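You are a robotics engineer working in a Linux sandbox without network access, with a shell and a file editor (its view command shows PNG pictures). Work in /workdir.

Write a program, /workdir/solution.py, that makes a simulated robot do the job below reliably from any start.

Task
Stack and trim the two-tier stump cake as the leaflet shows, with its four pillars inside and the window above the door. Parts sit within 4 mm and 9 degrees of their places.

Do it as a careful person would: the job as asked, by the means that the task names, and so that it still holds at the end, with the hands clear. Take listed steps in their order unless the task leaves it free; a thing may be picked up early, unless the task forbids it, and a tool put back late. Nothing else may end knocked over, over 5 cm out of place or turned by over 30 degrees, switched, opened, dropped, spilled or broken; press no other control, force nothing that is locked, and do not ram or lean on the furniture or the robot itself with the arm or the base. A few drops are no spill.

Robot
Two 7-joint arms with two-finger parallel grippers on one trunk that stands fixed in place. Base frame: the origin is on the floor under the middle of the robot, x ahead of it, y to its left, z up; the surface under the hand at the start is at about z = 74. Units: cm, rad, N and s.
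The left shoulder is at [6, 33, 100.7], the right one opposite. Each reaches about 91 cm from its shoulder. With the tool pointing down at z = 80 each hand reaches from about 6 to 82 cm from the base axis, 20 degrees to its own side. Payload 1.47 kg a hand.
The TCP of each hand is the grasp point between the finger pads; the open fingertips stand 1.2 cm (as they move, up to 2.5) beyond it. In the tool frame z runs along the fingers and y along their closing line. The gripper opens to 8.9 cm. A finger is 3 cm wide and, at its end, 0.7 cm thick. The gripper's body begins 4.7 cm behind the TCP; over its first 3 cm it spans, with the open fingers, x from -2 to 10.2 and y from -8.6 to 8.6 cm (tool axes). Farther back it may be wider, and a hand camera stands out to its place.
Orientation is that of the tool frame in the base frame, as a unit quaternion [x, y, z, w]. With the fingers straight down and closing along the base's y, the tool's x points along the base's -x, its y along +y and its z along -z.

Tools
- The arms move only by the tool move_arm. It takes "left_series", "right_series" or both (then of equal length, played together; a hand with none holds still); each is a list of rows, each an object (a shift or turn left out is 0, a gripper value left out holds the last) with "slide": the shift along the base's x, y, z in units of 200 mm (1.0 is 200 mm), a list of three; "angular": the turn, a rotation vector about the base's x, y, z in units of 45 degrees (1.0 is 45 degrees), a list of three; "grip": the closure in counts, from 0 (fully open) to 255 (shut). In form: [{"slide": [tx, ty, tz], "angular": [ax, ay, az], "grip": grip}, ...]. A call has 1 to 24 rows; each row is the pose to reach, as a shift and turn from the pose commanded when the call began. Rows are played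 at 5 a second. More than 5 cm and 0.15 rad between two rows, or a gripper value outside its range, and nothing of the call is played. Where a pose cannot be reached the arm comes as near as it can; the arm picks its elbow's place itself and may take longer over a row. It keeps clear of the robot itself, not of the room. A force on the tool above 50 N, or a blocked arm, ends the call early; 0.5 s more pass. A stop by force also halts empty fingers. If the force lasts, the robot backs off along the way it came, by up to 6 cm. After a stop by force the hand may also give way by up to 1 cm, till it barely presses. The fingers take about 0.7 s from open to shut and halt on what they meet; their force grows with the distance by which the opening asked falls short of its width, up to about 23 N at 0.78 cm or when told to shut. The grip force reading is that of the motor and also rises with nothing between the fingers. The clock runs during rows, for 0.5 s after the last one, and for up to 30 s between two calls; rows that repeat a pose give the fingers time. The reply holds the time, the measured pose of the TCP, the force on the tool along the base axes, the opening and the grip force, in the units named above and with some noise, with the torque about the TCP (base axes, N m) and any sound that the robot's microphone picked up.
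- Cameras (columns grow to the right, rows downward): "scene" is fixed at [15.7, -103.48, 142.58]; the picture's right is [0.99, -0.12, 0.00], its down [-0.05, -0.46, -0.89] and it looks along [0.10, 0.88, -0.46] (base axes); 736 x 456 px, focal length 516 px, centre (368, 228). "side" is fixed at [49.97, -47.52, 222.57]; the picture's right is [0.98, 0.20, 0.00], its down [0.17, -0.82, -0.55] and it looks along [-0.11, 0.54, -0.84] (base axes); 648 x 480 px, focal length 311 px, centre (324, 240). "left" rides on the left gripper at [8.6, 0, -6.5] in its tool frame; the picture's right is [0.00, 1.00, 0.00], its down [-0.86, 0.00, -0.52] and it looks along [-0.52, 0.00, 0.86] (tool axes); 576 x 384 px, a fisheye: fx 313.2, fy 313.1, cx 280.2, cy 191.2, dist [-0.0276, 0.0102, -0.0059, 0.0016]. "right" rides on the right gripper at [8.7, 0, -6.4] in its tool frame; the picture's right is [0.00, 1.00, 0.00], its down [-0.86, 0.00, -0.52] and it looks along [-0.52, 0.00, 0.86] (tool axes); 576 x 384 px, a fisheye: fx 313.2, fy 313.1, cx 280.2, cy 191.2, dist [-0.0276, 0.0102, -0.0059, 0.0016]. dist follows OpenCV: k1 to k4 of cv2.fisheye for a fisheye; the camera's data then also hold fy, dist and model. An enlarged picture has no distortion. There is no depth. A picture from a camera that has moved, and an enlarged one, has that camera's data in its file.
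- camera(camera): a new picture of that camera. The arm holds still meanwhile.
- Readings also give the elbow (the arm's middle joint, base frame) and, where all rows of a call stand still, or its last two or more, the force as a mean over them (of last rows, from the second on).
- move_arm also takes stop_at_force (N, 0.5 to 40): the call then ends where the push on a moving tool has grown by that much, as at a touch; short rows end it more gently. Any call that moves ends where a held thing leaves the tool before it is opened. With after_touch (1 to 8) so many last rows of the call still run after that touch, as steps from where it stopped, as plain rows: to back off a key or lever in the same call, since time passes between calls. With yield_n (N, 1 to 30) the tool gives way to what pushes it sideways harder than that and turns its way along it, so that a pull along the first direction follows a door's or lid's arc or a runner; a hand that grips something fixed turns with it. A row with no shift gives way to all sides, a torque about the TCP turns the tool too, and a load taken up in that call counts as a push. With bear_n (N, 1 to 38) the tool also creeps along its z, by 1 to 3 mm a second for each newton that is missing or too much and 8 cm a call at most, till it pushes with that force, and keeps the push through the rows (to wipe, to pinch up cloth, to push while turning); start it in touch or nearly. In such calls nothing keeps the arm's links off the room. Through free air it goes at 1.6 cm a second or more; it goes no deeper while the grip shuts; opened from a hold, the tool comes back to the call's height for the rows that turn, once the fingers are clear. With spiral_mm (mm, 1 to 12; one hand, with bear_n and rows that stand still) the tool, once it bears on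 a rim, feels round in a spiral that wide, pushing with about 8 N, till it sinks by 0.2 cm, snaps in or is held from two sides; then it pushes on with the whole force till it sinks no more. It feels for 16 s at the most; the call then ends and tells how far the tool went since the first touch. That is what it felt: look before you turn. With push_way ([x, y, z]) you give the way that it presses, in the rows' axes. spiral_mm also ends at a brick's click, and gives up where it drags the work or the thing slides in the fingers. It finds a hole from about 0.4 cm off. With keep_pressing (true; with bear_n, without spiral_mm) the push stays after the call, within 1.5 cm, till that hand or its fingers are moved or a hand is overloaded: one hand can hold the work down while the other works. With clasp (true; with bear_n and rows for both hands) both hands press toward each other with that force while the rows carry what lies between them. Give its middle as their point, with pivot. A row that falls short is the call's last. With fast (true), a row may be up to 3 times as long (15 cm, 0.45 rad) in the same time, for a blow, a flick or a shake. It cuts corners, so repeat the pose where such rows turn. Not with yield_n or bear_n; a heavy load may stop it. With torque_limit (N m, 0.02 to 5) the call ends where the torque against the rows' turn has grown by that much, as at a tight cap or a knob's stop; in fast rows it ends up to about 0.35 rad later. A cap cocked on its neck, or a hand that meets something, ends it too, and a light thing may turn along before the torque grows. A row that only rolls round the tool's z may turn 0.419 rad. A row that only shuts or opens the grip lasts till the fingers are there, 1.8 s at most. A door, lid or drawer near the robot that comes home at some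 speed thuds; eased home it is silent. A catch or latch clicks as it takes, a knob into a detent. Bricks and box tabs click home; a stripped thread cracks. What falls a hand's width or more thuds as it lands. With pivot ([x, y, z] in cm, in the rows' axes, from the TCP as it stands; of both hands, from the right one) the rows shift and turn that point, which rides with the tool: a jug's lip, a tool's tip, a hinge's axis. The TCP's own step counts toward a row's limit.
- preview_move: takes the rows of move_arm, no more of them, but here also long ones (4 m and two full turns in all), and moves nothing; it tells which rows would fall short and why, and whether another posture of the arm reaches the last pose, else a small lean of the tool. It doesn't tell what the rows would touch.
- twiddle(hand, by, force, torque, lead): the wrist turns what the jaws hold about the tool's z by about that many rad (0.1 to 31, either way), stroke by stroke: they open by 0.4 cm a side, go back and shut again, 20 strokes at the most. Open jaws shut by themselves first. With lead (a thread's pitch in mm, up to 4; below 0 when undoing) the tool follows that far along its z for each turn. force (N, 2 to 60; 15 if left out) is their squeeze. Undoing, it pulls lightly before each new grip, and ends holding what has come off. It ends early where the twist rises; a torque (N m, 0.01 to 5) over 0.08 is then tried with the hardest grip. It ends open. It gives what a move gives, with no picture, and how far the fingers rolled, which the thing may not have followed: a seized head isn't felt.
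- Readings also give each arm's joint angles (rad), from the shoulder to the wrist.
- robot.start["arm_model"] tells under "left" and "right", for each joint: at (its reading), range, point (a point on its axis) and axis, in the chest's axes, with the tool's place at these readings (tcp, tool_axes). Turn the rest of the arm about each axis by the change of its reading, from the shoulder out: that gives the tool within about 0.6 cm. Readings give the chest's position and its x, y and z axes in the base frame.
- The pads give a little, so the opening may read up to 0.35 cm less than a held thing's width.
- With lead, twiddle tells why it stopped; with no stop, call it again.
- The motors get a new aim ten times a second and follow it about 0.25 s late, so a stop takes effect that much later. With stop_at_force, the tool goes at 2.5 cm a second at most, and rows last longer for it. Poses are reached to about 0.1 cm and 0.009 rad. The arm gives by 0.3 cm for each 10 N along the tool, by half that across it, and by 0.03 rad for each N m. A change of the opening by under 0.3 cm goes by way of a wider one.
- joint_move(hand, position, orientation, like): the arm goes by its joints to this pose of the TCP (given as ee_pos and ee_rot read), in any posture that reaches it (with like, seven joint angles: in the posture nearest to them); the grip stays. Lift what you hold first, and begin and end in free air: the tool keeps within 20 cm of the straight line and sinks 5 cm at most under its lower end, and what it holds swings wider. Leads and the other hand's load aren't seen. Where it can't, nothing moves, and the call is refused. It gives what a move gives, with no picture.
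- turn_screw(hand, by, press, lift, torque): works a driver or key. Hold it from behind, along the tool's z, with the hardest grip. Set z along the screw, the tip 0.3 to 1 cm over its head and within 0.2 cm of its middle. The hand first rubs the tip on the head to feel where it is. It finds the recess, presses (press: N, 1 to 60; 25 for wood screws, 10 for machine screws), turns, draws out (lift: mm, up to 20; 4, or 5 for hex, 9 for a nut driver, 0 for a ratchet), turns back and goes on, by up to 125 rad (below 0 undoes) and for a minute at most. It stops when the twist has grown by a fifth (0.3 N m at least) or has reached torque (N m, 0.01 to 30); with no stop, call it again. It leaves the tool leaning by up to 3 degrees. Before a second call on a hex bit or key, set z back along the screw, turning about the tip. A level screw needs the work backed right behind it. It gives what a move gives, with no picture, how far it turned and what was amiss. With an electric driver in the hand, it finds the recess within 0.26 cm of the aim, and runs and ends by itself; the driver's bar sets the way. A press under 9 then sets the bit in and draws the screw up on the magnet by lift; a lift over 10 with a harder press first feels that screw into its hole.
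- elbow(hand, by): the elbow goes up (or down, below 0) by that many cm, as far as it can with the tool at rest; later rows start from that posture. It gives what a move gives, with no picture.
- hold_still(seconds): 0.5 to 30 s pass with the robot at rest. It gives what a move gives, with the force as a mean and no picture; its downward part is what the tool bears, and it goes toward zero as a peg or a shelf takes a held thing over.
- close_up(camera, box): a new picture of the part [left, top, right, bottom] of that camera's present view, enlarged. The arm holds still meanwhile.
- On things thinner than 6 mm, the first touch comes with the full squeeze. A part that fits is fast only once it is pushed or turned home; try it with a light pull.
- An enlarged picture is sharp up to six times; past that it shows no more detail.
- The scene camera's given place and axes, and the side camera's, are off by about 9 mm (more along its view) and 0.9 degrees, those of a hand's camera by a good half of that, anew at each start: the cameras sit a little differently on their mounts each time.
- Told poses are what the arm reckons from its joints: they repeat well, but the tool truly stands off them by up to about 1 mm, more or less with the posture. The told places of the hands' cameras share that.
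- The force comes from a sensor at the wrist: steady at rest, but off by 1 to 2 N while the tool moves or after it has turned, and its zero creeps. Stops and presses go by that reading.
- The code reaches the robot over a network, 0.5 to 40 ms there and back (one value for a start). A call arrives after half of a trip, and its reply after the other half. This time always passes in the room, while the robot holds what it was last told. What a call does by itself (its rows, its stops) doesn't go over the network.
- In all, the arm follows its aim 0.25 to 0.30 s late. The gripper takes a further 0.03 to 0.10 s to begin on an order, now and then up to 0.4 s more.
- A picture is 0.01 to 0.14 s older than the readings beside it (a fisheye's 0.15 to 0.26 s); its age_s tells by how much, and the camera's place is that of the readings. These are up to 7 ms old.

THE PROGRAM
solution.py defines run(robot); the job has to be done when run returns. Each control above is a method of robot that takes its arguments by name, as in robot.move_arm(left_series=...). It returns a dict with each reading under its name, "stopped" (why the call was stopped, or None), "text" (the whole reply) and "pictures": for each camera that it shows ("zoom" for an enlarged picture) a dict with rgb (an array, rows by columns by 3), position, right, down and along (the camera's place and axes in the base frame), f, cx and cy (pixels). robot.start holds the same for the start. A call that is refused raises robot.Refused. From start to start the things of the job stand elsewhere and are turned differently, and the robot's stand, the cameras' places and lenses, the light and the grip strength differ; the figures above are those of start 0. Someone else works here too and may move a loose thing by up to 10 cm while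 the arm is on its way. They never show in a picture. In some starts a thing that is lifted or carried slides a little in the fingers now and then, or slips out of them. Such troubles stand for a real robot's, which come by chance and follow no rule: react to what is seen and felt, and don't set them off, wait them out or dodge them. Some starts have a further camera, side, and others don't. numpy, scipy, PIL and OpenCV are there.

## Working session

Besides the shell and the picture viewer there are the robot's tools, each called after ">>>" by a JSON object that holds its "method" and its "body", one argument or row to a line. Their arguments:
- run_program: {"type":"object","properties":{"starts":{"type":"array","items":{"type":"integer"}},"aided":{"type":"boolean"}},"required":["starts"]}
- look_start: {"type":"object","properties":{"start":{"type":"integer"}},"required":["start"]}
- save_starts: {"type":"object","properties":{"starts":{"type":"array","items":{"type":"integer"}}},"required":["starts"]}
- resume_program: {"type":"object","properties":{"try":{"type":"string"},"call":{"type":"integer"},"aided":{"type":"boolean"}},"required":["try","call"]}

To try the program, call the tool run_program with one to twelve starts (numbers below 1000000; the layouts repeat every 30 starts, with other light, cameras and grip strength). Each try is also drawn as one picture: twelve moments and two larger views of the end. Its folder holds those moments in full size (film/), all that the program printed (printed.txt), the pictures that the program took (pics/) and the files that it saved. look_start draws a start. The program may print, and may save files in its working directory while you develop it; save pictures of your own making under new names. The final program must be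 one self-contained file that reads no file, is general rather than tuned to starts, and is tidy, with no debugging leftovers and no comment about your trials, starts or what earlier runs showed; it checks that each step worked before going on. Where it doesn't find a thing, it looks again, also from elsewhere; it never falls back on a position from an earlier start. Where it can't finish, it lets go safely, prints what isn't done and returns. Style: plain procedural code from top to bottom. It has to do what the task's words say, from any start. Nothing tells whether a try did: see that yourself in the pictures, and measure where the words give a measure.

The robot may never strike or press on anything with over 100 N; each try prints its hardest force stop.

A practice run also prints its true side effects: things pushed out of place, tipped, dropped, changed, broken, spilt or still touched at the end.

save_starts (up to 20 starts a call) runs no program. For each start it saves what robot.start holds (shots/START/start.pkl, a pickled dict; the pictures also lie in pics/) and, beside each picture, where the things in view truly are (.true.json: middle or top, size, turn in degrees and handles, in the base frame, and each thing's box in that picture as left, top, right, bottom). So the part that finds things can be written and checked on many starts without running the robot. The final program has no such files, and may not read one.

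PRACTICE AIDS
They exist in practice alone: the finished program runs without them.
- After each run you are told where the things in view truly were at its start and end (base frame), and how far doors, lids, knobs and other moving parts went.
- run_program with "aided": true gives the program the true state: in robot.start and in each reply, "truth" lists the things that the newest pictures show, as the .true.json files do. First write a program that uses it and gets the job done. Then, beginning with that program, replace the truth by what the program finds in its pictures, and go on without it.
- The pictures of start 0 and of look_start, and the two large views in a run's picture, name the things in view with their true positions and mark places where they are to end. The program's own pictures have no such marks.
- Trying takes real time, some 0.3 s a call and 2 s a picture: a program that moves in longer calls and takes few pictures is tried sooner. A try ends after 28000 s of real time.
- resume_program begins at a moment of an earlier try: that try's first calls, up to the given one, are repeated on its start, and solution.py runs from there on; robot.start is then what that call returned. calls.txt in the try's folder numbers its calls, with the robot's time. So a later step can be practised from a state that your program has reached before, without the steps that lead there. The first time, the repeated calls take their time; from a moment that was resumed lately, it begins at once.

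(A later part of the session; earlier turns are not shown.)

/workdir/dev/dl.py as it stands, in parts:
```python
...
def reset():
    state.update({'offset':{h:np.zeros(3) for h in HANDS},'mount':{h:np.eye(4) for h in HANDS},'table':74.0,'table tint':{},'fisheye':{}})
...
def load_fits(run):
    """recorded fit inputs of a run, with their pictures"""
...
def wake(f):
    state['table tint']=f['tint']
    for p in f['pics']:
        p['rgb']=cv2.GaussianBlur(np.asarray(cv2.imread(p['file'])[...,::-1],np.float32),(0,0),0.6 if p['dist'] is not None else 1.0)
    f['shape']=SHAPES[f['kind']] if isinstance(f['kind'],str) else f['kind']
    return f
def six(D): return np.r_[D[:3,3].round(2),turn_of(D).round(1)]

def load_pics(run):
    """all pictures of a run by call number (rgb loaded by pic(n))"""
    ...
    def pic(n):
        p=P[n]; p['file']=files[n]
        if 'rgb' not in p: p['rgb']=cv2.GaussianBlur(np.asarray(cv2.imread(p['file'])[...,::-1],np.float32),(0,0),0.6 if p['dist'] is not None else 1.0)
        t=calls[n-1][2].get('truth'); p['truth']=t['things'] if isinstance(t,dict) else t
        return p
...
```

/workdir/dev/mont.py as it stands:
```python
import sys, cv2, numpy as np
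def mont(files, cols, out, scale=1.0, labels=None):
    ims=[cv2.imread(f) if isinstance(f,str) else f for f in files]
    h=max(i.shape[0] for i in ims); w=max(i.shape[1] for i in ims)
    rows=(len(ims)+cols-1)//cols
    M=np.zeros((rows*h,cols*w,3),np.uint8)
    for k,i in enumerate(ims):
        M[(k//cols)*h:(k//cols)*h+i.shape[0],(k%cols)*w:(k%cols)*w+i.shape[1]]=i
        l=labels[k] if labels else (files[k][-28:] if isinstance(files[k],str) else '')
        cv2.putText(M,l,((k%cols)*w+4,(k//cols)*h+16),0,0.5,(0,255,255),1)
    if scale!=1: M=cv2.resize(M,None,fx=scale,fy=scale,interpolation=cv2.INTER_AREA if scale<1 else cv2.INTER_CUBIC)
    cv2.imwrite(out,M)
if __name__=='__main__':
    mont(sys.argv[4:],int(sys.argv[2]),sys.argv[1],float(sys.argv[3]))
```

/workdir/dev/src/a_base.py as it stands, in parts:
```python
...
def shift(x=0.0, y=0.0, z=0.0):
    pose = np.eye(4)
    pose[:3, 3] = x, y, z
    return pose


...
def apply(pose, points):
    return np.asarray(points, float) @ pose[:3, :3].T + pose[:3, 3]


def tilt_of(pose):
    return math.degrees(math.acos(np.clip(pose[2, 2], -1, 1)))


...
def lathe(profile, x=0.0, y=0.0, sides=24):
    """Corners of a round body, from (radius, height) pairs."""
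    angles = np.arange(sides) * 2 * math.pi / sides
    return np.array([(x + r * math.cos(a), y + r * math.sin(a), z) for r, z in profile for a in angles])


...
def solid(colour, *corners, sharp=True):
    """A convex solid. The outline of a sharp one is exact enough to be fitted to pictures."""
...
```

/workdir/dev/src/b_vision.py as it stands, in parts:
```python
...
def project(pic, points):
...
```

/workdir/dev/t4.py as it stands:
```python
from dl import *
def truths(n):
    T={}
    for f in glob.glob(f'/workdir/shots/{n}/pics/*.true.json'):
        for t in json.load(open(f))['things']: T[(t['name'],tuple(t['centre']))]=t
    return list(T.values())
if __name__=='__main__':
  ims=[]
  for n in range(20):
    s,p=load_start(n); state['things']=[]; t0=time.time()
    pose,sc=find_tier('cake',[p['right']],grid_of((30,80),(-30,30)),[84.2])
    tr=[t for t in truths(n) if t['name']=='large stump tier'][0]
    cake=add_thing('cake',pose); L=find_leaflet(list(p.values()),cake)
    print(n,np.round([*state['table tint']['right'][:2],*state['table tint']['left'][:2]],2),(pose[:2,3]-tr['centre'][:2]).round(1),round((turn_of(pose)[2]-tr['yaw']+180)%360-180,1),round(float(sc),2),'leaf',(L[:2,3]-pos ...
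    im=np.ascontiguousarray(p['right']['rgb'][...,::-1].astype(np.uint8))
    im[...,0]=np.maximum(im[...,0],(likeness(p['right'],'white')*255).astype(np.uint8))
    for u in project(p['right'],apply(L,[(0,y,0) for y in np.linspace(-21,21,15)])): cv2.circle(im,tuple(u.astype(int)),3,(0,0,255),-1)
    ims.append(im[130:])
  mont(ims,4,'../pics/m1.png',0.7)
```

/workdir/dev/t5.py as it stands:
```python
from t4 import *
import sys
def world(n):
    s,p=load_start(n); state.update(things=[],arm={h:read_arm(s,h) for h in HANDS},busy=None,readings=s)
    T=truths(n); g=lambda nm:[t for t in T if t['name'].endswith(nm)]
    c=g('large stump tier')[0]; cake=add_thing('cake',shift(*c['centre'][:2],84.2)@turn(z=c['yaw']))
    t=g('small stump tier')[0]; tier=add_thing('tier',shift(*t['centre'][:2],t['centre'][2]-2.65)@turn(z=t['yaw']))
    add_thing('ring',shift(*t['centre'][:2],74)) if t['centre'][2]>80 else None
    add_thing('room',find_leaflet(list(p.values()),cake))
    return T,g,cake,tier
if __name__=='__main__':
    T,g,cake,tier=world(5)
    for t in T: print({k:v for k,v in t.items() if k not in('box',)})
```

```bash
cd /workdir/dev && awk '$1>=480' ../runs/012_start5/log.txt | sed 's/  */ /g' | cut -c1-150 | grep -A60 "=== candle" | head -62; grep -h "find_tier -> cake" ../runs/012*/log.txt | awk '{print $1,$6,$7,$9,$NF}' | tr '\n' ';'; echo; grep -h "find_tier -> tier" ../runs/012*/log.txt | awk '{print $1,$8,$NF}' | tr '\n' ';'
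```

```text
 555 840 fit_part === candle
 555 840 plan_for -> left fam0 c0.0 final True w2.1 pick [57.77, 41.35, 81.58] h54.1 t180.0 put [53.08, 10.82, 95.87] h-0.7 t179.8
 560 847 fit grasp+ [-0.17, -0.31, 0.0, 0.6, -0.1, -0.0] sup 0.97
 564 854 grasp -> True open 0.88 gf 17.9 at [57.61, 41.08, 74.5] h-95.9 t0.6 ERR [-0.2, -0.46, 0.05] yaw -96/-96 tilt 1/0
 570 861 fit measure_base [-0.02, 0.12, -0.01, -0.0, -0.0, -0.0] sup 0.97
 570 861 measure_base -> True ERR [0.08, -0.18, 0.12] yaw -91/-91 tilt 0/0
 572 862 fit measure_held [0.01, -0.02, 0.0, -0.0, 0.0, 0.0] sup 0.73
 572 862 fit measure_held+ [0.02, -0.01, -0.24, 0.1, 4.2, 0.1] sup 0.89
 572 862 measure_held -> True ERR [-0.24, -0.16, 0.32] yaw -151/-150 tilt 4/1
 575 867 feel_in -> in at [0.04, 0.02, 1.44, -0.0, 0.1, 0.2]
 577 871 stop touch 3 [53.26, 10.9, 95.71] F [-0.4, 0.0, 0.3]
 577 871 push_home -> True end [0.02, 0.02, 0.14, 0.3, -0.2, -0.2]
 580 874 fit sits+ [0.16, 0.06, 0.04, -0.8, 0.3, -1.2] sup 0.95
 580 874 sits -> home [-0.13, 0.06, 0.04, 0.6, -0.6, -1.2] ERR [-0.05, -0.1, 0.17] yaw -152/-149 tilt 1/5
 580 874 fit_part === candle
 580 874 plan_for -> left fam0 c0.8 final True w2.1 pick [57.35, 37.37, 81.58] h54.1 t180.0 put [55.03, 13.22, 95.85] h59.3 t179.8
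 584 878 fit grasp+ [-0.13, -0.33, 0.0, 0.5, -0.2, -0.0] sup 0.97
 588 886 grasp -> True open 0.88 gf 18.3 at [57.24, 37.07, 74.5] h-95.9 t0.6 ERR [-0.17, -0.46, 0.05] yaw -96/-96 tilt 1/0
 594 893 fit measure_base [0.01, 0.0, 0.0, 0.0, -0.0, -0.1] sup 0.97
 594 893 measure_base -> True ERR [0.08, -0.2, 0.13] yaw -91/-91 tilt 0/0
 597 896 fit measure_held [0.01, 0.03, 0.01, 0.0, 0.1, -0.0] sup 0.76
 597 896 fit measure_held+ [-0.07, 0.04, -0.25, 0.1, 4.1, -0.5] sup 0.96
 597 896 measure_held -> True ERR [-0.13, -0.34, 0.27] yaw -90/-90 tilt 4/1
 600 901 feel_in -> in at [-0.01, -0.03, 1.39, -0.4, 0.3, -0.3]
 602 904 stop touch 3 [55.11, 13.42, 95.7] F [-0.5, -0.4, 0.5]
 602 904 push_home -> True end [0.01, -0.03, 0.16, 0.1, -0.1, 0.3]
 605 907 fit sits+ [-0.01, 0.14, 0.04, -1.5, -0.8, 0.2] sup 0.95
 605 907 sits -> home [-0.05, 0.04, 0.04, 0.8, -1.5, 0.2] ERR [-0.08, -0.25, 0.16] yaw -91/-90 tilt 2/5
 605 907 fit_part === candle
 605 907 plan_for -> left fam0 c0.4 final True w2.1 pick [56.94, 33.39, 81.58] h24.1 t180.0 put [54.97, 8.41, 95.86] h-60.8 t179.8
 609 912 fit grasp+ [-0.18, -0.17, 0.0, 0.1, -0.6, 0.0] sup 0.61
 609 912 fit grasp+ [-0.48, 0.08, 0.0, -0.0, -0.7, 0.0] sup 0.73
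 609 912 fit grasp+ [0.59, -0.19, 0.0, -0.1, -0.1, 0.0] sup 0.63
 609 912 fit grasp+ [-0.06, -0.35, 0.0, 0.0, -0.2, 0.0] sup 0.22
 609 912 fit grasp+ [0.02, 0.19, -0.0, -0.0, 0.0, -0.0] sup 0.26
 613 920 grasp -> True open 0.91 gf 18.0 at [57.3, 33.47, 74.51] h-95.9 t0.7 ERR [0.26, -0.02, 0.06] yaw -96/-96 tilt 1/0
 618 926 fit measure_base [0.02, -0.01, -0.0, 0.0, 0.0, -0.6] sup 0.99
 618 926 measure_base -> True ERR [0.07, -0.22, 0.12] yaw -91/-91 tilt 0/0
 621 928 fit measure_held [-0.0, 0.01, -0.0, 0.1, 0.0, -0.0] sup 0.60
 621 928 fit measure_held+ [-0.09, -0.0, -0.68, 0.1, 1.4, -0.4] sup 0.94
 621 928 measure_held -> True ERR [0.14, -0.29, 0.66] yaw 179/179 tilt 2/0
 624 934 feel_in -> in at [-0.0, -0.0, 1.34, -0.2, -0.0, -0.3]
 626 936 stop touch 3 [55.08, 8.25, 95.72] F [-0.1, -0.1, 1.8]
 629 940 stop touch 3 [55.14, 8.13, 95.74] F [-0.3, 0.4, 1.5]
 632 942 stop touch 3 [55.03, 8.3, 95.72] F [-0.2, -0.3, 1.5]
 635 946 stop touch 3 [55.12, 8.13, 95.71] F [-0.1, 0.6, 1.7]
 638 948 stop touch 3 [55.0, 8.39, 95.75] F [-0.1, -0.4, 1.3]
 638 948 push_home -> False end [0.04, -0.13, 0.52, 0.3, -0.0, -0.0]
 643 954 fit measure_base [-0.14, -0.08, -0.01, 0.0, 0.0, -1.2] sup 0.98
 643 954 measure_base -> True ERR [0.09, -0.17, 0.11] yaw -93/-92 tilt 0/0
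 646 956 fit measure_held [0.02, -0.02, 0.01, -0.0, 0.2, -0.0] sup 0.88
 646 956 measure_held -> True ERR [0.09, -0.26, 0.68] yaw 177/-160 tilt 1/2
 649 962 feel_in -> in at [-0.06, 0.0, 1.41, 0.1, 0.1, -0.0]
 651 964 stop touch 3 [54.9, 8.32, 95.72] F [0.4, -0.5, 1.6]
 654 968 stop touch 3 [54.98, 8.28, 95.71] F [-0.4, 0.3, 1.4]
 657 970 stop touch 3 [54.82, 8.43, 95.78] F [-0.1, -1.1, 0.5]
 660 973 stop touch 3 [54.99, 8.24, 95.68] F [-0.1, 0.4, 2.0]
 663 976 stop touch 3 [54.85, 8.49, 95.73] F [-0.1, -0.5, 1.1]
 663 976 push_home -> True end [0.04, -0.13, 0.5, -0.1, -0.1, -0.3]
 666 979 fit sits+ [-0.12, 0.17, 0.13, -4.0, -1.4, 1.2] sup 0.91
 666 979 sits -> home [0.03, 0.06, 0.14, 3.9, 1.5, 1.2] ERR [-0.03, -0.08, 0.24] yaw 179/-162 tilt 4/0
0 [46.2, -4.4, h-92.5 0.84;59 [46.4, -4.8, h-92.5 0.80;0 [60.2, 3.6, h-90.0 0.76;59 [59.8, 4.0, h-90.0 0.77;0 [51.6, -1.0, h-90.0 0.82;59 [52.0, 0.0, h-90.0 0.79;184 [53.8, -5.8, h-137.5 0.58;206 [80.0, 18.6, h-70.0 0.51;226 [52.0, 0.0, h-90.0 0.50;246 [52.0, 0.0, h-90.0 0.48;266 [80.0, 18.8, h-70.0 0.51;0 [52.2, 10.0, h-92.5 0.83;59 [52.4, 10.8, h-92.5 0.80;203 [52.4, 10.8, h-92.5 0.69;
59 78.01] 0.78;167 78.01] 0.88;59 77.97] 0.70;168 77.97] 0.86;423 84.32] 0.72;476 84.32] 0.55;59 78.0] 0.75;168 78.0] 0.88;226 78.0] 0.43;246 76.5] 0.42;266 76.5] 0.43;59 78.0] 0.70;171 78.0] 0.87;203 78.0] 0.71;211 78.0] 0.84;462 84.35] 0.68;
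```

```bash
cd /workdir/dev && cat dl.py refine.py t8.py; cat t6.py; ls ../runs/012_start5 | tail -42 | tr '\n' ' '
```

```text
"""offline helpers: loads the src pieces into this namespace"""
import glob,json,pickle,os,sys,time
_d=os.path.dirname(os.path.abspath(__file__))
for _f in sorted(glob.glob(_d+'/src/*.py')): exec(compile(open(_f).read(),_f,'exec'))
from mont import mont
np.set_printoptions(precision=3,suppress=True,linewidth=160)
def reset():
    state.update({'offset':{h:np.zeros(3) for h in HANDS},'mount':{h:np.eye(4) for h in HANDS},'table':74.0,'table tint':{},'fisheye':{}})
def load_start(n):
    reset(); s=pickle.load(open(f'/workdir/shots/{n}/start.pkl','rb')); out={}
    for h in HANDS:
        T=shift(*s[h+'_ee_pos']); T[:3,:3]=Rotation.from_quat(s[h+'_ee_rot']).as_matrix()
        out[h]=read_picture(h,s['pictures'][h],T,8.88); state['table tint'][h]=table_tint(out[h])
    return s,out
def load_png(f,hand,opening=8.88):
    d=json.load(open(f[:-4]+'.json')); d['rgb']=cv2.imread(f)[...,::-1]
    p=read_picture(hand,d,np.eye(4),opening); return read_picture(hand,d,p['told']@inv(LENS),opening)
def draw(pic,shape,pose,others=(),im=None,reach=0.12):
    im=np.ascontiguousarray(pic['rgb'][...,::-1].clip(0,255).astype(np.uint8)) if im is None else im
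    e=find_edges(pic,shape,pose,list(others),reach)
    if e:
        w=apply(pose,e['points'])
        for u,r,k in zip(project(pic,w),misfit(e,w),e['worth']):
            cv2.circle(im,tuple(np.round(u*4).astype(int)),6 if pic['dist'] is None else 2,(0,255,0) if abs(r)<.07 and k>.12 else (255,0,255),-1,cv2.LINE_AA,2)
    return im

def load_fits(run):
    """recorded fit inputs of a run, with their pictures"""
    run=glob.glob('/workdir/runs/%s*'%run)[0]
    calls,start=pickle.load(open(run+'/calls.pkl','rb'))
    files=dict(zip([k+1 for k,c in enumerate(calls) if c[0] in('camera','close_up') and not isinstance(c[2],tuple)],sorted((f for f in glob.glob(run+'/pics/*.png') if '/000_' not in f),key=lambda f:int(os.path.basename(f).split('_')[0]))))
    fits=pickle.load(open(run+('/fits.pkl' if os.path.exists(run+'/fits.pkl') else '/replay/fits.pkl'),'rb'))
    for f in fits:
        for p in f['pics']: p['file']=files.get(p['n'])
    return fits
def wake(f):
    state['table tint']=f['tint']
    for p in f['pics']:
        p['rgb']=cv2.GaussianBlur(np.asarray(cv2.imread(p['file'])[...,::-1],np.float32),(0,0),0.6 if p['dist'] is not None else 1.0)
    f['shape']=SHAPES[f['kind']] if isinstance(f['kind'],str) else f['kind']
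    return f
def six(D): return np.r_[D[:3,3].round(2),turn_of(D).round(1)]

def load_pics(run):
    """all pictures of a run by call number (rgb loaded by pic(n))"""
    run=glob.glob('/workdir/runs/%s*'%run)[0]
    calls,start=pickle.load(open(run+'/calls.pkl','rb'))
    files=dict(zip([k+1 for k,c in enumerate(calls) if c[0] in('camera','close_up') and not isinstance(c[2],tuple)],sorted((f for f in glob.glob(run+'/pics/*.png') if '/000_' not in f),key=lambda f:int(os.path.basename(f).split('_')[0]))))
    d=pickle.load(open(run+('/pics.pkl' if os.path.exists(run+'/pics.pkl') else '/replay/pics.pkl'),'rb'))
    state.update({'table tint':d['tint'],'mount':d['mount'],'offset':d['offset'],'table':d['table']})
    P={p['n']:p for p in d['pics'] if p['n']}
    def pic(n):
        p=P[n]; p['file']=files[n]
        if 'rgb' not in p: p['rgb']=cv2.GaussianBlur(np.asarray(cv2.imread(p['file'])[...,::-1],np.float32),(0,0),0.6 if p['dist'] is not None else 1.0)
        t=calls[n-1][2].get('truth'); p['truth']=t['things'] if isinstance(t,dict) else t
        return p
    return pic,sorted(P),calls
def wire(p,shape,pose,others=(),gamma=0.7):
    im=cv2.imread(p['file']); im=(255*(im/im.max())**gamma).astype(np.uint8)
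    return draw(p,shape,pose,others,im)
from dl import *
def rbox(xs,ys,zs,b):
    out=[]
    for k in range(3):
        L=[(xs[0]+b,xs[1]-b),(ys[0]+b,ys[1]-b),(zs[0]+b,zs[1]-b)]; L[k]=(xs,ys,zs)[k]; out.append(box(*L))
    return np.vstack(out)
def sd(flat,u):
    ring=cv2.convexHull(flat.astype(np.float32),returnPoints=False)[:,0]; a=flat[ring]; s=np.roll(a,-1,0)-a
    n=s[:,::-1]*(1,-1)/(norm(s,axis=1)[:,None]+1e-9); return (u@n.T-(a*n).sum(1)).max(1)
def refine(mk,p0,groups,free=None,sig=(1,1,1,20,20,20),positive=(),per=0.04):
    """groups: list of (pose, [(pic, M, others)]): the part is at M@pose in pic"""
    keys=[k for k in p0 if free is None or k in free]; d0=np.array([p0[a] for a in keys],float); n=len(keys)
    views=[(g,v) for g,(T,vs) in enumerate(groups) for v in vs]; m=n+6*len(groups)
    x=np.r_[d0,np.zeros(6*len(groups)+3*len(views))]
    par=lambda x: dict(p0,**dict(zip(keys,x)))
    def pose(x,i):
        g,(p,M,o)=views[i]; return shift(*x[m+3*i:m+3*i+3])@M@groups[g][0]@motion(x[n+6*g:n+6*g+6])
    def sq(x,i):
        p=views[i][1][0]; k=p.get('squeeze',1); H=inv(p['tool'])@pose(x*0,i); M=inv(H)@np.diag([1,k,1,1])@H
        return [(c,apply(M,v)) for c,v in mk(par(x))]
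    build=lambda x,i:[solid(c,v,sharp=c!='soft') for c,v in sq(x,i)]
    for reach in(.3,.2,.14,.12,.1):
        obs=[]
        for i,(g,(p,M,o)) in enumerate(views):
            shape=build(x,i)
            e=find_edges(p,shape,pose(x,i),list(o),reach); own=outline(p,shape,pose(x,i),list(o)); obs.append((e,own[2],own[3]))
        def res(x):
            S=mk(par(x)); out=[(x[:n]-d0)/.3*.02,x[m:]/per*.02*3,(x[n:m].reshape(-1,6)/sig).ravel()*.06]
            for i,(e,own,sc) in enumerate(obs):
                P=pose(x,i)
                for j,(c,v) in enumerate(sq(x,i) if 'squeeze' in views[i][1][0] else S):
                    k=own==j
                    if k.any(): out.append(sd(project(views[i][1][0],apply(P,v)),e['found'][k])/sc*np.sqrt(e['worth'][k]))
            return np.concatenate(out)
        s=least_squares(res,x,x_scale=np.r_[[.01]*n,[.01,.01,.01,.3,.3,.3]*len(groups),[.01]*(3*len(views))],bounds=(np.r_[np.where([a in positive for a in keys],0.001,d0-.4),[-99]*(len(x)-n)],np.r_[d0+.4,[99]*(len(x)-n)]),loss='cauchy',f_scale=reach*.2,max_nfev=12); x=s.x
    print('mad',np.median(abs(s.fun)).round(4),{a:round(float(v),2) for a,v in zip(keys,x)})
    ims=[]
    for i,(g,(p,M,o)) in enumerate(views):
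        shape=build(x,i); P=pose(x,i); P1,q=fit([p],shape,P,(.3,.3,.3,8,8,8),o,reach=.2); print('  ',g,p['n'],'tilt %.1f'%tilt_of(P),P[:3,3].round(2),x[m+3*i:m+3*i+3].round(2),'single',six(inv(P)@P1),round(q,2))
        ims.append(wire(p,shape,P,o))
    return ims
from refine import *
reset(); pic,ns,calls=load_pics('008'); F={f['n']:f for f in load_fits('008')}
def tab(p): return [(c,np.vstack([box((-p['tw'],p['tw']),(0,p['t1']),z),box((-p['tw2'],p['tw2']),(p['t2'],),z)])) for c,z in (('plain',(.21,.23)),('soft',(-.21,.21)),('plain',(-.23,-.21)))]
TP=dict(tw=.79,t1=2.3,tw2=.5,t2=2.81)
def door(p):
    pan=[]
    for y,i in((0,p['b']),(-p['b'],0),(-p['d']+p['b'],0),(-p['d'],p['b'])):
        w=p['w']-i; pan+=[(w*math.cos(a),y,p['az']+w*math.sin(a)) for a in np.linspace(0,math.pi,11)]+[(s*w,y,p['z0']+i) for s in(-1,1)]
    return [('teal',np.array(pan)),('plain',rbox((-p['sw'],p['sw']),(p['sy'],p['sy1']),(p['z0'],p['sz']),p['sb']))]+tab(p)
p0=dict(TP,b=.03,d=.93,w=1.79,az=.71,z0=-2.7,sw=2.,sy=-2.79,sy1=-.95,sz=-2.07,sb=.12)
groups=[]
for t,h in((370,387),(401,418),(463,480),(585,602)):
    ins=[n for n in ns if n<t][-2:]; T=F[t]['out']
    M=pic(h)['tool']@inv(pic(h)['tool']) 
    held=F[h]['pose']; ax=F[h]['axes']
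    D=shift(*(-ax[:3,1]*(inv(ax)@held)[1,3]))   # centred
    pic(h)['squeeze']=3.31/3.58
    groups.append((T,[(pic(n),np.eye(4),[]) for n in ins+[t]]+[(pic(h),D@held@inv(T),[])]))
    print(t,(inv(ax)@held)[:3,3])
ims=refine(door,p0,groups,positive=('b','sb'),sig=(1,1,1,.5,.5,20))
mont(ims[:8],4,'../pics/m1.png',0.62)
from t5 import *
def rest(kind,R,c):
    v=corners_of(SHAPES[kind],np.eye(4)); mid=(v.min(0)+v.max(0))/2
    P=shift(*c)@R@shift(*-mid); low=corners_of(SHAPES[kind],P)[:,2].min()
    return shift(z=max(0,74-low))@P
def build(n):
    T,g,cake,tier=world(n)
    ps=g('cake pillar'); cs=g('beeswax candle'); yaw=ps[0]['yaw']
    ctr=np.mean([t['centre'][:2] for t in ps],0); rack=add_thing('rack',shift(*ctr,74)@turn(z=yaw)@shift(0,-2.8))
    for kind,places in(("pillar",RACK_PILLARS),("candle",RACK_CANDLES)):
        for x,y in places: add_thing(kind,rack['pose']@shift(x,y,.5),base=rack)
    for t in g('board'): a,b=np.array(t['size'][:2])/2; add_thing('board',shift(*t['centre'][:2],74)@turn(z=t['yaw']),[solid('board',box((-a,a),(-b,b),(0,.8)))])
    for t in g('fairy door'): add_thing('door',rest('door',turn(z=t['yaw'])@turn(x=-t['tilt']),t['centre']))
    for i,t in enumerate(g('shelf fungus')): add_thing('fungus',rest('fungus',turn(z=t['yaw'])@turn(y=t['tilt']),t['centre']))
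    for t in g('toadstool'): add_thing('toadstool',level_spin('toadstool',rest('toadstool',turn(z=t['yaw'])@turn(x=t['tilt']),t['centre'])))
    return cake,tier
if __name__=='__main__':
  for n in map(int,sys.argv[1:]):
    cake,tier=build(n); t0=time.time()
    steps = [("pillar", cake, shift(x, y, -9.0)) for x, y in PILLAR_HOLES]+[("tier", cake, TIER_SEAT), ("door", cake, DOOR_SLOT)]+[("fungus", cake, slot) for slot in FUNGUS_SLOTS]+[("toadstool", cake, shift(x, y)) for x, y in TOADSTOOL_HOLES]+[("candle", tier, shift(x, y, TIER_HEIGHT - 2)) for x, y in CANDLE_HOLES]
    out=[]
    for kind,base,seat in steps:
        th=[t for t in things_of(kind) if not t['done']]
        if not th: out.append('?'); continue
        th=th[0]; s=kind[0].upper() if kind!='toadstool' else 'M'
        for k in range(3):
            p=plan_for(th,base['pose']@seat)
            if p is None: s+=':NONE'; break
            s+=':%s%.1f'%(p['hand'][0],p['cost'])
            if p['final']: break
            th['pose']=level_spin(kind,p['target'])
        th['pose']=base['pose']@seat; th['done']=True; out.append(s)
    print(n,' '.join(out),'%.0fs'%(time.time()-t0),flush=True)
f0544_measure_base.jpg f0547_measure_held.jpg f0555_sits+.jpg f0560_grasp+.jpg f0570_measure_base.jpg f0572_measure_held+.jpg f0572_measure_held.jpg f0580_sits+.jpg f0584_grasp+.jpg f0594_measure_base.jpg f0597_measure_held+.jpg f0597_measure_held.jpg f0605_sits+.jpg f0609_grasp+.jpg f0618_measure_base.jpg f0621_measure_held+.jpg f0621_measure_held.jpg f0643_measure_base.jpg f0646_measure_held.jpg f0666_sits+.jpg film film.png fits.pkl log.txt pics pics.pkl printed.txt solution.py state_0059.pkl state_0086.pkl state_0111.pkl state_0136.pkl state_0163.pkl state_0237.pkl state_0310.pkl state_0343.pkl state_0440.pkl state_0494.pkl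 state_0525.pkl state_0555.pkl state_0580.pkl state_0605.pkl 
```

```bash
cd /workdir/dev && R=../runs/012_start5; python3 mont.py ../pics/m1.png 3 0.7 $R/f0560_grasp+.jpg $R/f0572_measure_held+.jpg $R/f0580_sits+.jpg $R/f0609_grasp+.jpg $R/f0621_measure_held+.jpg $R/f0666_sits+.jpg; cat t5.py | head -30
```

```text
from t4 import *
import sys
def world(n):
    s,p=load_start(n); state.update(things=[],arm={h:read_arm(s,h) for h in HANDS},busy=None,readings=s)
    T=truths(n); g=lambda nm:[t for t in T if t['name'].endswith(nm)]
    c=g('large stump tier')[0]; cake=add_thing('cake',shift(*c['centre'][:2],84.2)@turn(z=c['yaw']))
    t=g('small stump tier')[0]; tier=add_thing('tier',shift(*t['centre'][:2],t['centre'][2]-2.65)@turn(z=t['yaw']))
    add_thing('ring',shift(*t['centre'][:2],74)) if t['centre'][2]>80 else None
    add_thing('room',find_leaflet(list(p.values()),cake))
    return T,g,cake,tier
if __name__=='__main__':
    T,g,cake,tier=world(5)
    for t in T: print({k:v for k,v in t.items() if k not in('box',)})
```

View /workdir/pics/m1.png

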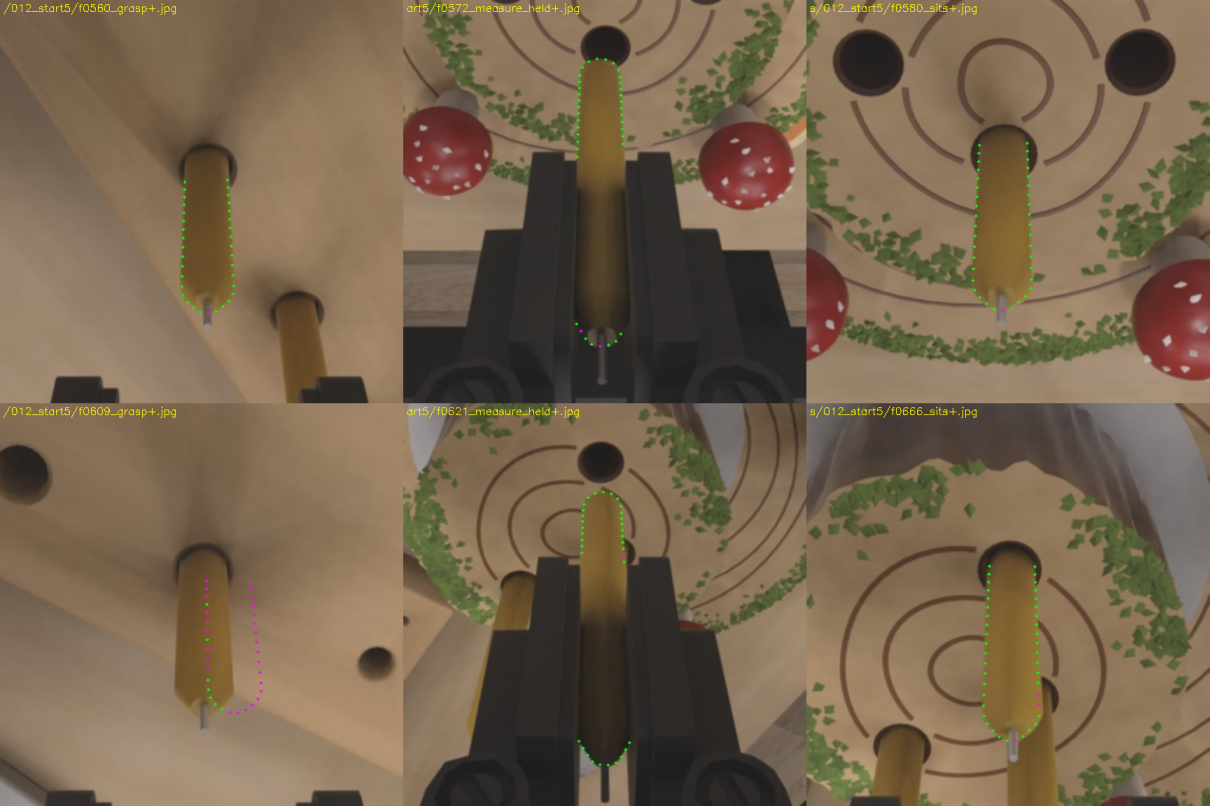

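```bash
cd /workdir/dev && cat > t10.py <<'E'
from dl import *
reset(); pic,ns,calls=load_pics('012_start5')
ims=[]
for n,near,off in((560,(57.8,41.5,78),(0.04,-0.14)),(584,(57.4,37.5,78),(0.04,-0.14)),(572,(53.2,10.9,96),(0.0,-0.16)),(597,(55,13.4,96),(0,-.17)),(621,(55,8.4,96),(0.03,-.2)),(666,(55,8.4,92),(0.05,-.18))):
    p=pic(n); t=min([t for t in p['truth'] if 'candle' in t['name']],key=lambda t:norm(np.array(t['centre'])-near))
    print(n,t['centre'],t['size'],t['tilt'],p['tool'][:3,3].round(2))
    P=shift(*(np.array(t['centre'])+(*off,-3.7)))
    im=cv2.imread(p['file']); im=(255*(im/im.max())**.7).astype(np.uint8); im=cv2.resize(im,None,fx=2,fy=2,interpolation=cv2.INTER_CUBIC)
    for r,z,c in((.45,0,(0,255,0)),(.45,6,(0,255,0)),(.2,6.5,(0,0,255)),(.03,7.0,(255,0,0)),(.03,7.4,(255,0,0))):
        for u in project(p,apply(P,lathe([(r,z)],sides=16))): cv2.circle(im,tuple(np.round(u*8+2).astype(int)),6,c,-1,cv2.LINE_AA,2)
    u=project(p,apply(P,(0,0,3.7)))*2; x=int(np.clip(u[0],130,im.shape[1]-130)); ims.append(im[:,x-130:x+130])
cv2.imwrite('../pics/m1.png',np.hstack(ims)[150:1150])
E
python3 t10.py
```

```text
560 [57.8, 41.5, 78.2] [0.9, 0.9, 7.5] 0 [57.83 41.35 88.53]
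584 [57.4, 37.5, 78.2] [0.9, 0.9, 7.5] 0 [57.35 37.42 88.52]
572 [53.5, 11.1, 96.2] [0.9, 0.9, 7.5] 1 [53.11 10.96 99.56]
597 [55.2, 13.6, 96.3] [0.9, 0.9, 7.5] 1 [55.1  13.27 99.59]
621 [54.8, 8.7, 96.3] [0.9, 0.9, 7.5] 0 [55.    8.33 99.67]
666 [54.7, 8.8, 92.4] [0.9, 0.9, 7.5] 0 [ 54.93   8.24 102.8 ]
```

View /workdir/pics/m1.png

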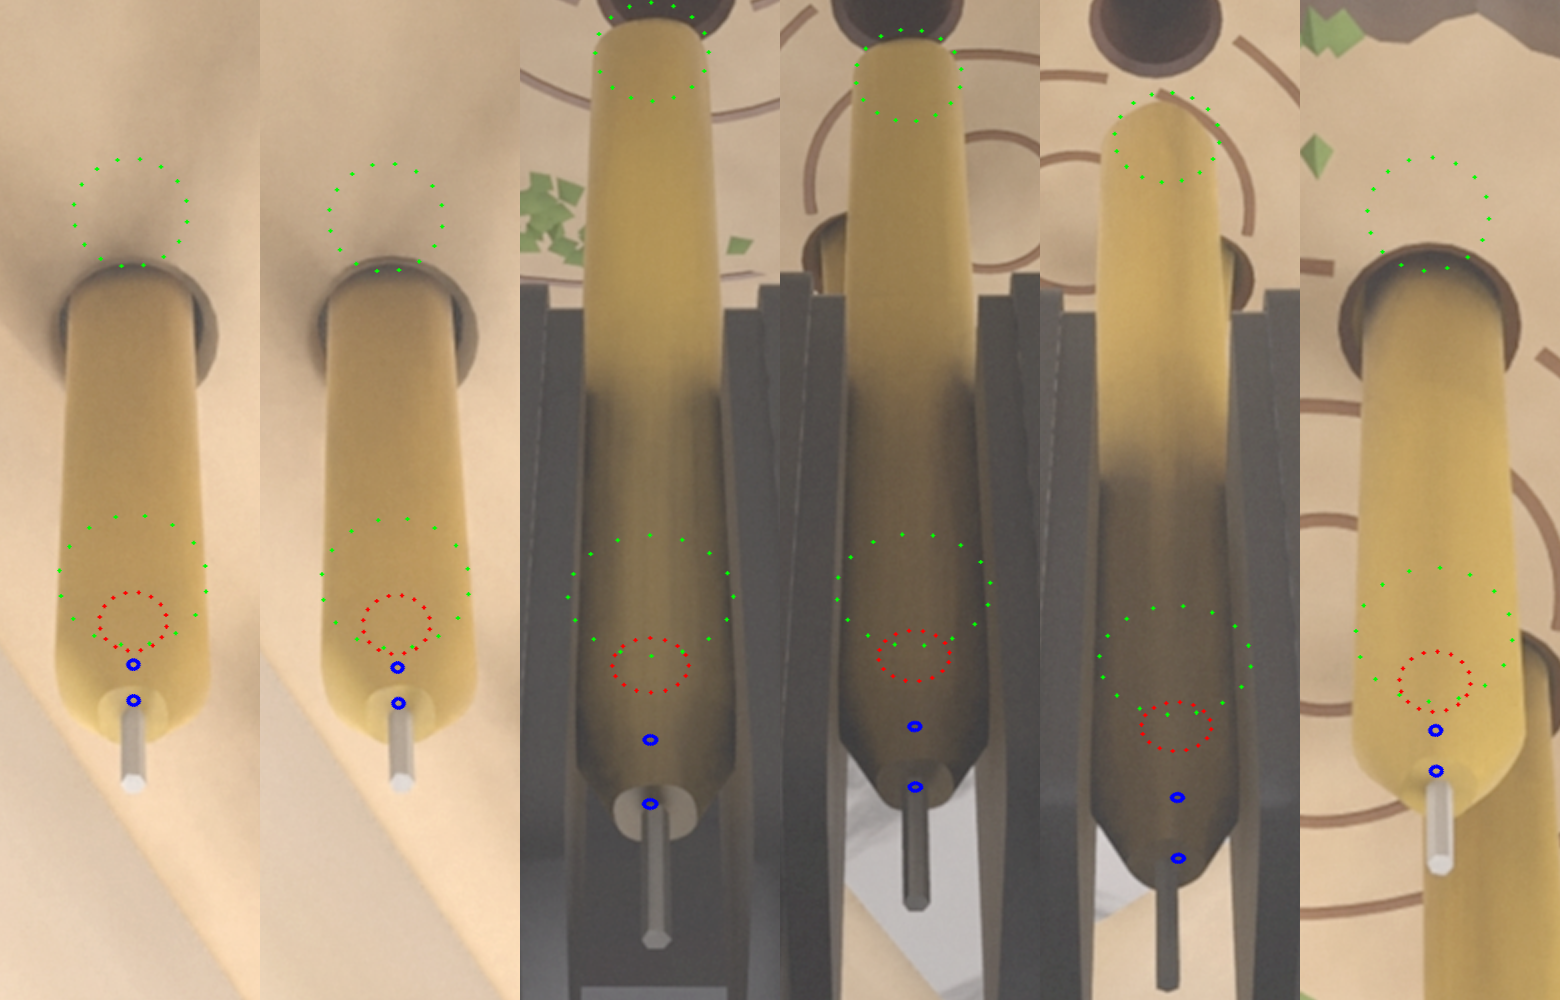

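```bash
cd /workdir/dev && cat > t10.py <<'E'
from dl import *
F=[wake(f) for f in load_fits('012_start5') if f['n'] in(560,584,609,572,597,621,646,580,605,666) and f['who']!='measure_held+']
pic,ns,calls=load_pics('012_start5')
for prof in([(0.3,0),(0.45,0.4),(0.45,7.0),(0.25,7.5)],[(0.33,0),(0.45,0.3),(0.45,7.0),(0.25,7.5)],[(0.25,0),(0.45,0.5),(0.45,7.05),(0.25,7.5)]):
    S=[solid('yellow',lathe(prof,sides=16))]; print(prof); ims=[]
    for f in F:
        sig=f['sigma'] if f['who']!='measure_held' else (0.2, 0.1, 0.4, 1, 5, 3)
        P,q=fit(f['pics'],S,f['pose'],sig,f['others'],f['reach'],f['axes'])
        c=apply(P,(0,0,3.75)); t=min([t for t in pic(f['n'])['truth'] if 'candle' in t['name']],key=lambda t:norm(np.array(t['centre'])-c))
        A=f['axes']
        print('  ',f['n'],f['who'][:8],six(inv(A)@P@inv(f['pose'])@A),'q %.2f'%q,'ERR',(c-t['centre']).round(2),'tilt %.1f'%tilt_of(P),t['tilt'])
E
OMP_NUM_THREADS=1 python3 t10.py
```

```text
[(0.3, 0), (0.45, 0.4), (0.45, 7.0), (0.25, 7.5)]
   560 grasp+ [ 0.04 -0.01 -0.   -0.2   0.3   0.  ] q 0.98 ERR [ 0.01 -0.16  0.05] tilt 0.3 0
   572 measure_ [ 0.09 -0.01  0.1   0.2   3.1   0.  ] q 0.76 ERR [-0.19 -0.16 -0.02] tilt 3.0 1
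   580 sits+ [ 0.13  0.06  0.03 -0.8  -0.7  -1.1 ] q 0.79 ERR [-0.08 -0.1   0.16] tilt 1.0 5
   584 grasp+ [ 0.07 -0.04 -0.   -0.3   0.2   0.  ] q 0.97 ERR [ 0.03 -0.17  0.05] tilt 0.4 0
   597 measure_ [ 0.    0.02  0.04 -0.2   3.5  -0.4 ] q 0.81 ERR [-0.11 -0.29 -0.02] tilt 3.5 1
   605 sits+ [-0.12 -0.02  0.08  1.3  -2.7   0.4 ] q 0.84 ERR [-0.21 -0.42  0.2 ] tilt 2.8 5
   609 grasp+ [ 0.15  0.02  0.    0.4  -0.1  -0.  ] q 0.94 ERR [ 0.09 -0.09  0.05] tilt 0.4 0
   621 measure_ [ 0.02 -0.   -0.13 -0.   -1.3  -0.2 ] q 0.91 ERR [ 0.16 -0.32  0.11] tilt 0.8 0
   646 measure_ [ 0.06 -0.    0.11  0.2   1.5  -0.2 ] q 0.78 ERR [ 0.1  -0.32  0.58] tilt 1.8 2
   666 sits+ [ 0.01 -0.07  0.07 -1.2  -0.5   1.2 ] q 0.92 ERR [ 0.11 -0.34  0.19] tilt 1.3 0
[(0.33, 0), (0.45, 0.3), (0.45, 7.0), (0.25, 7.5)]
   560 grasp+ [ 0.04 -0.02 -0.   -0.2   0.3   0.  ] q 0.97 ERR [ 0.01 -0.16  0.05] tilt 0.3 0
   572 measure_ [ 0.09 -0.01  0.09  0.1   2.8   0.2 ] q 0.77 ERR [-0.2  -0.16 -0.02] tilt 2.7 1
   580 sits+ [ 0.15  0.06  0.03 -0.8  -0.   -1.  ] q 0.80 ERR [-0.06 -0.1   0.15] tilt 0.9 5
   584 grasp+ [ 0.07 -0.04 -0.   -0.3   0.2   0.  ] q 0.97 ERR [ 0.03 -0.17  0.05] tilt 0.4 0
   597 measure_ [ 0.    0.03  0.04 -0.1   3.1  -0.3 ] q 0.85 ERR [-0.11 -0.31 -0.02] tilt 3.0 1
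   605 sits+ [-0.12 -0.01  0.08  1.4  -2.6   0.3 ] q 0.83 ERR [-0.21 -0.42  0.2 ] tilt 2.8 5
   609 grasp+ [ 0.15  0.02  0.    0.4  -0.1  -0.  ] q 0.93 ERR [ 0.1  -0.09  0.05] tilt 0.4 0
   621 measure_ [ 0.02 -0.   -0.13 -0.   -1.7  -0.3 ] q 0.89 ERR [ 0.15 -0.31  0.12] tilt 1.2 0
   646 measure_ [ 0.06 -0.    0.1   0.2   1.1  -0.2 ] q 0.79 ERR [ 0.1  -0.32  0.59] tilt 1.4 2
   666 sits+ [ 0.01 -0.06  0.07 -1.3  -0.5   1.3 ] q 0.95 ERR [ 0.1  -0.34  0.19] tilt 1.4 0
[(0.25, 0), (0.45, 0.5), (0.45, 7.05), (0.25, 7.5)]
   560 grasp+ [ 0.05 -0.01 -0.   -0.2   0.2   0.  ] q 0.98 ERR [ 0.02 -0.15  0.05] tilt 0.3 0
   572 measure_ [ 0.07 -0.02  0.04 -0.    4.3   0.  ] q 0.77 ERR [-0.18 -0.16  0.03] tilt 4.2 1
   580 sits+ [ 0.09  0.06  0.04 -0.6  -1.   -1.  ] q 0.80 ERR [-0.13 -0.09  0.17] tilt 1.1 5
   584 grasp+ [ 0.08 -0.03 -0.   -0.3   0.2   0.  ] q 0.98 ERR [ 0.04 -0.16  0.05] tilt 0.3 0
   597 measure_ [ 0.05  0.02  0.25 -0.3   2.   -0.1 ] q 0.89 ERR [-0.11 -0.28 -0.23] tilt 2.0 1
   605 sits+ [-0.06  0.05  0.06  0.3  -2.2   0.2 ] q 0.80 ERR [-0.15 -0.34  0.18] tilt 2.1 5
   609 grasp+ [ 0.16  0.03  0.    0.5  -0.1  -0.  ] q 0.92 ERR [ 0.11 -0.08  0.05] tilt 0.5 0
   621 measure_ [ 0.02 -0.   -0.11  0.   -0.9  -0.3 ] q 0.92 ERR [ 0.17 -0.33  0.09] tilt 0.4 0
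   646 measure_ [ 0.07 -0.    0.12  0.3   1.9  -0.2 ] q 0.81 ERR [ 0.11 -0.33  0.56] tilt 2.2 2
   666 sits+ [ 0.02 -0.08  0.07 -1.3  -0.5   1.1 ] q 0.92 ERR [ 0.11 -0.36  0.18] tilt 1.4 0
```

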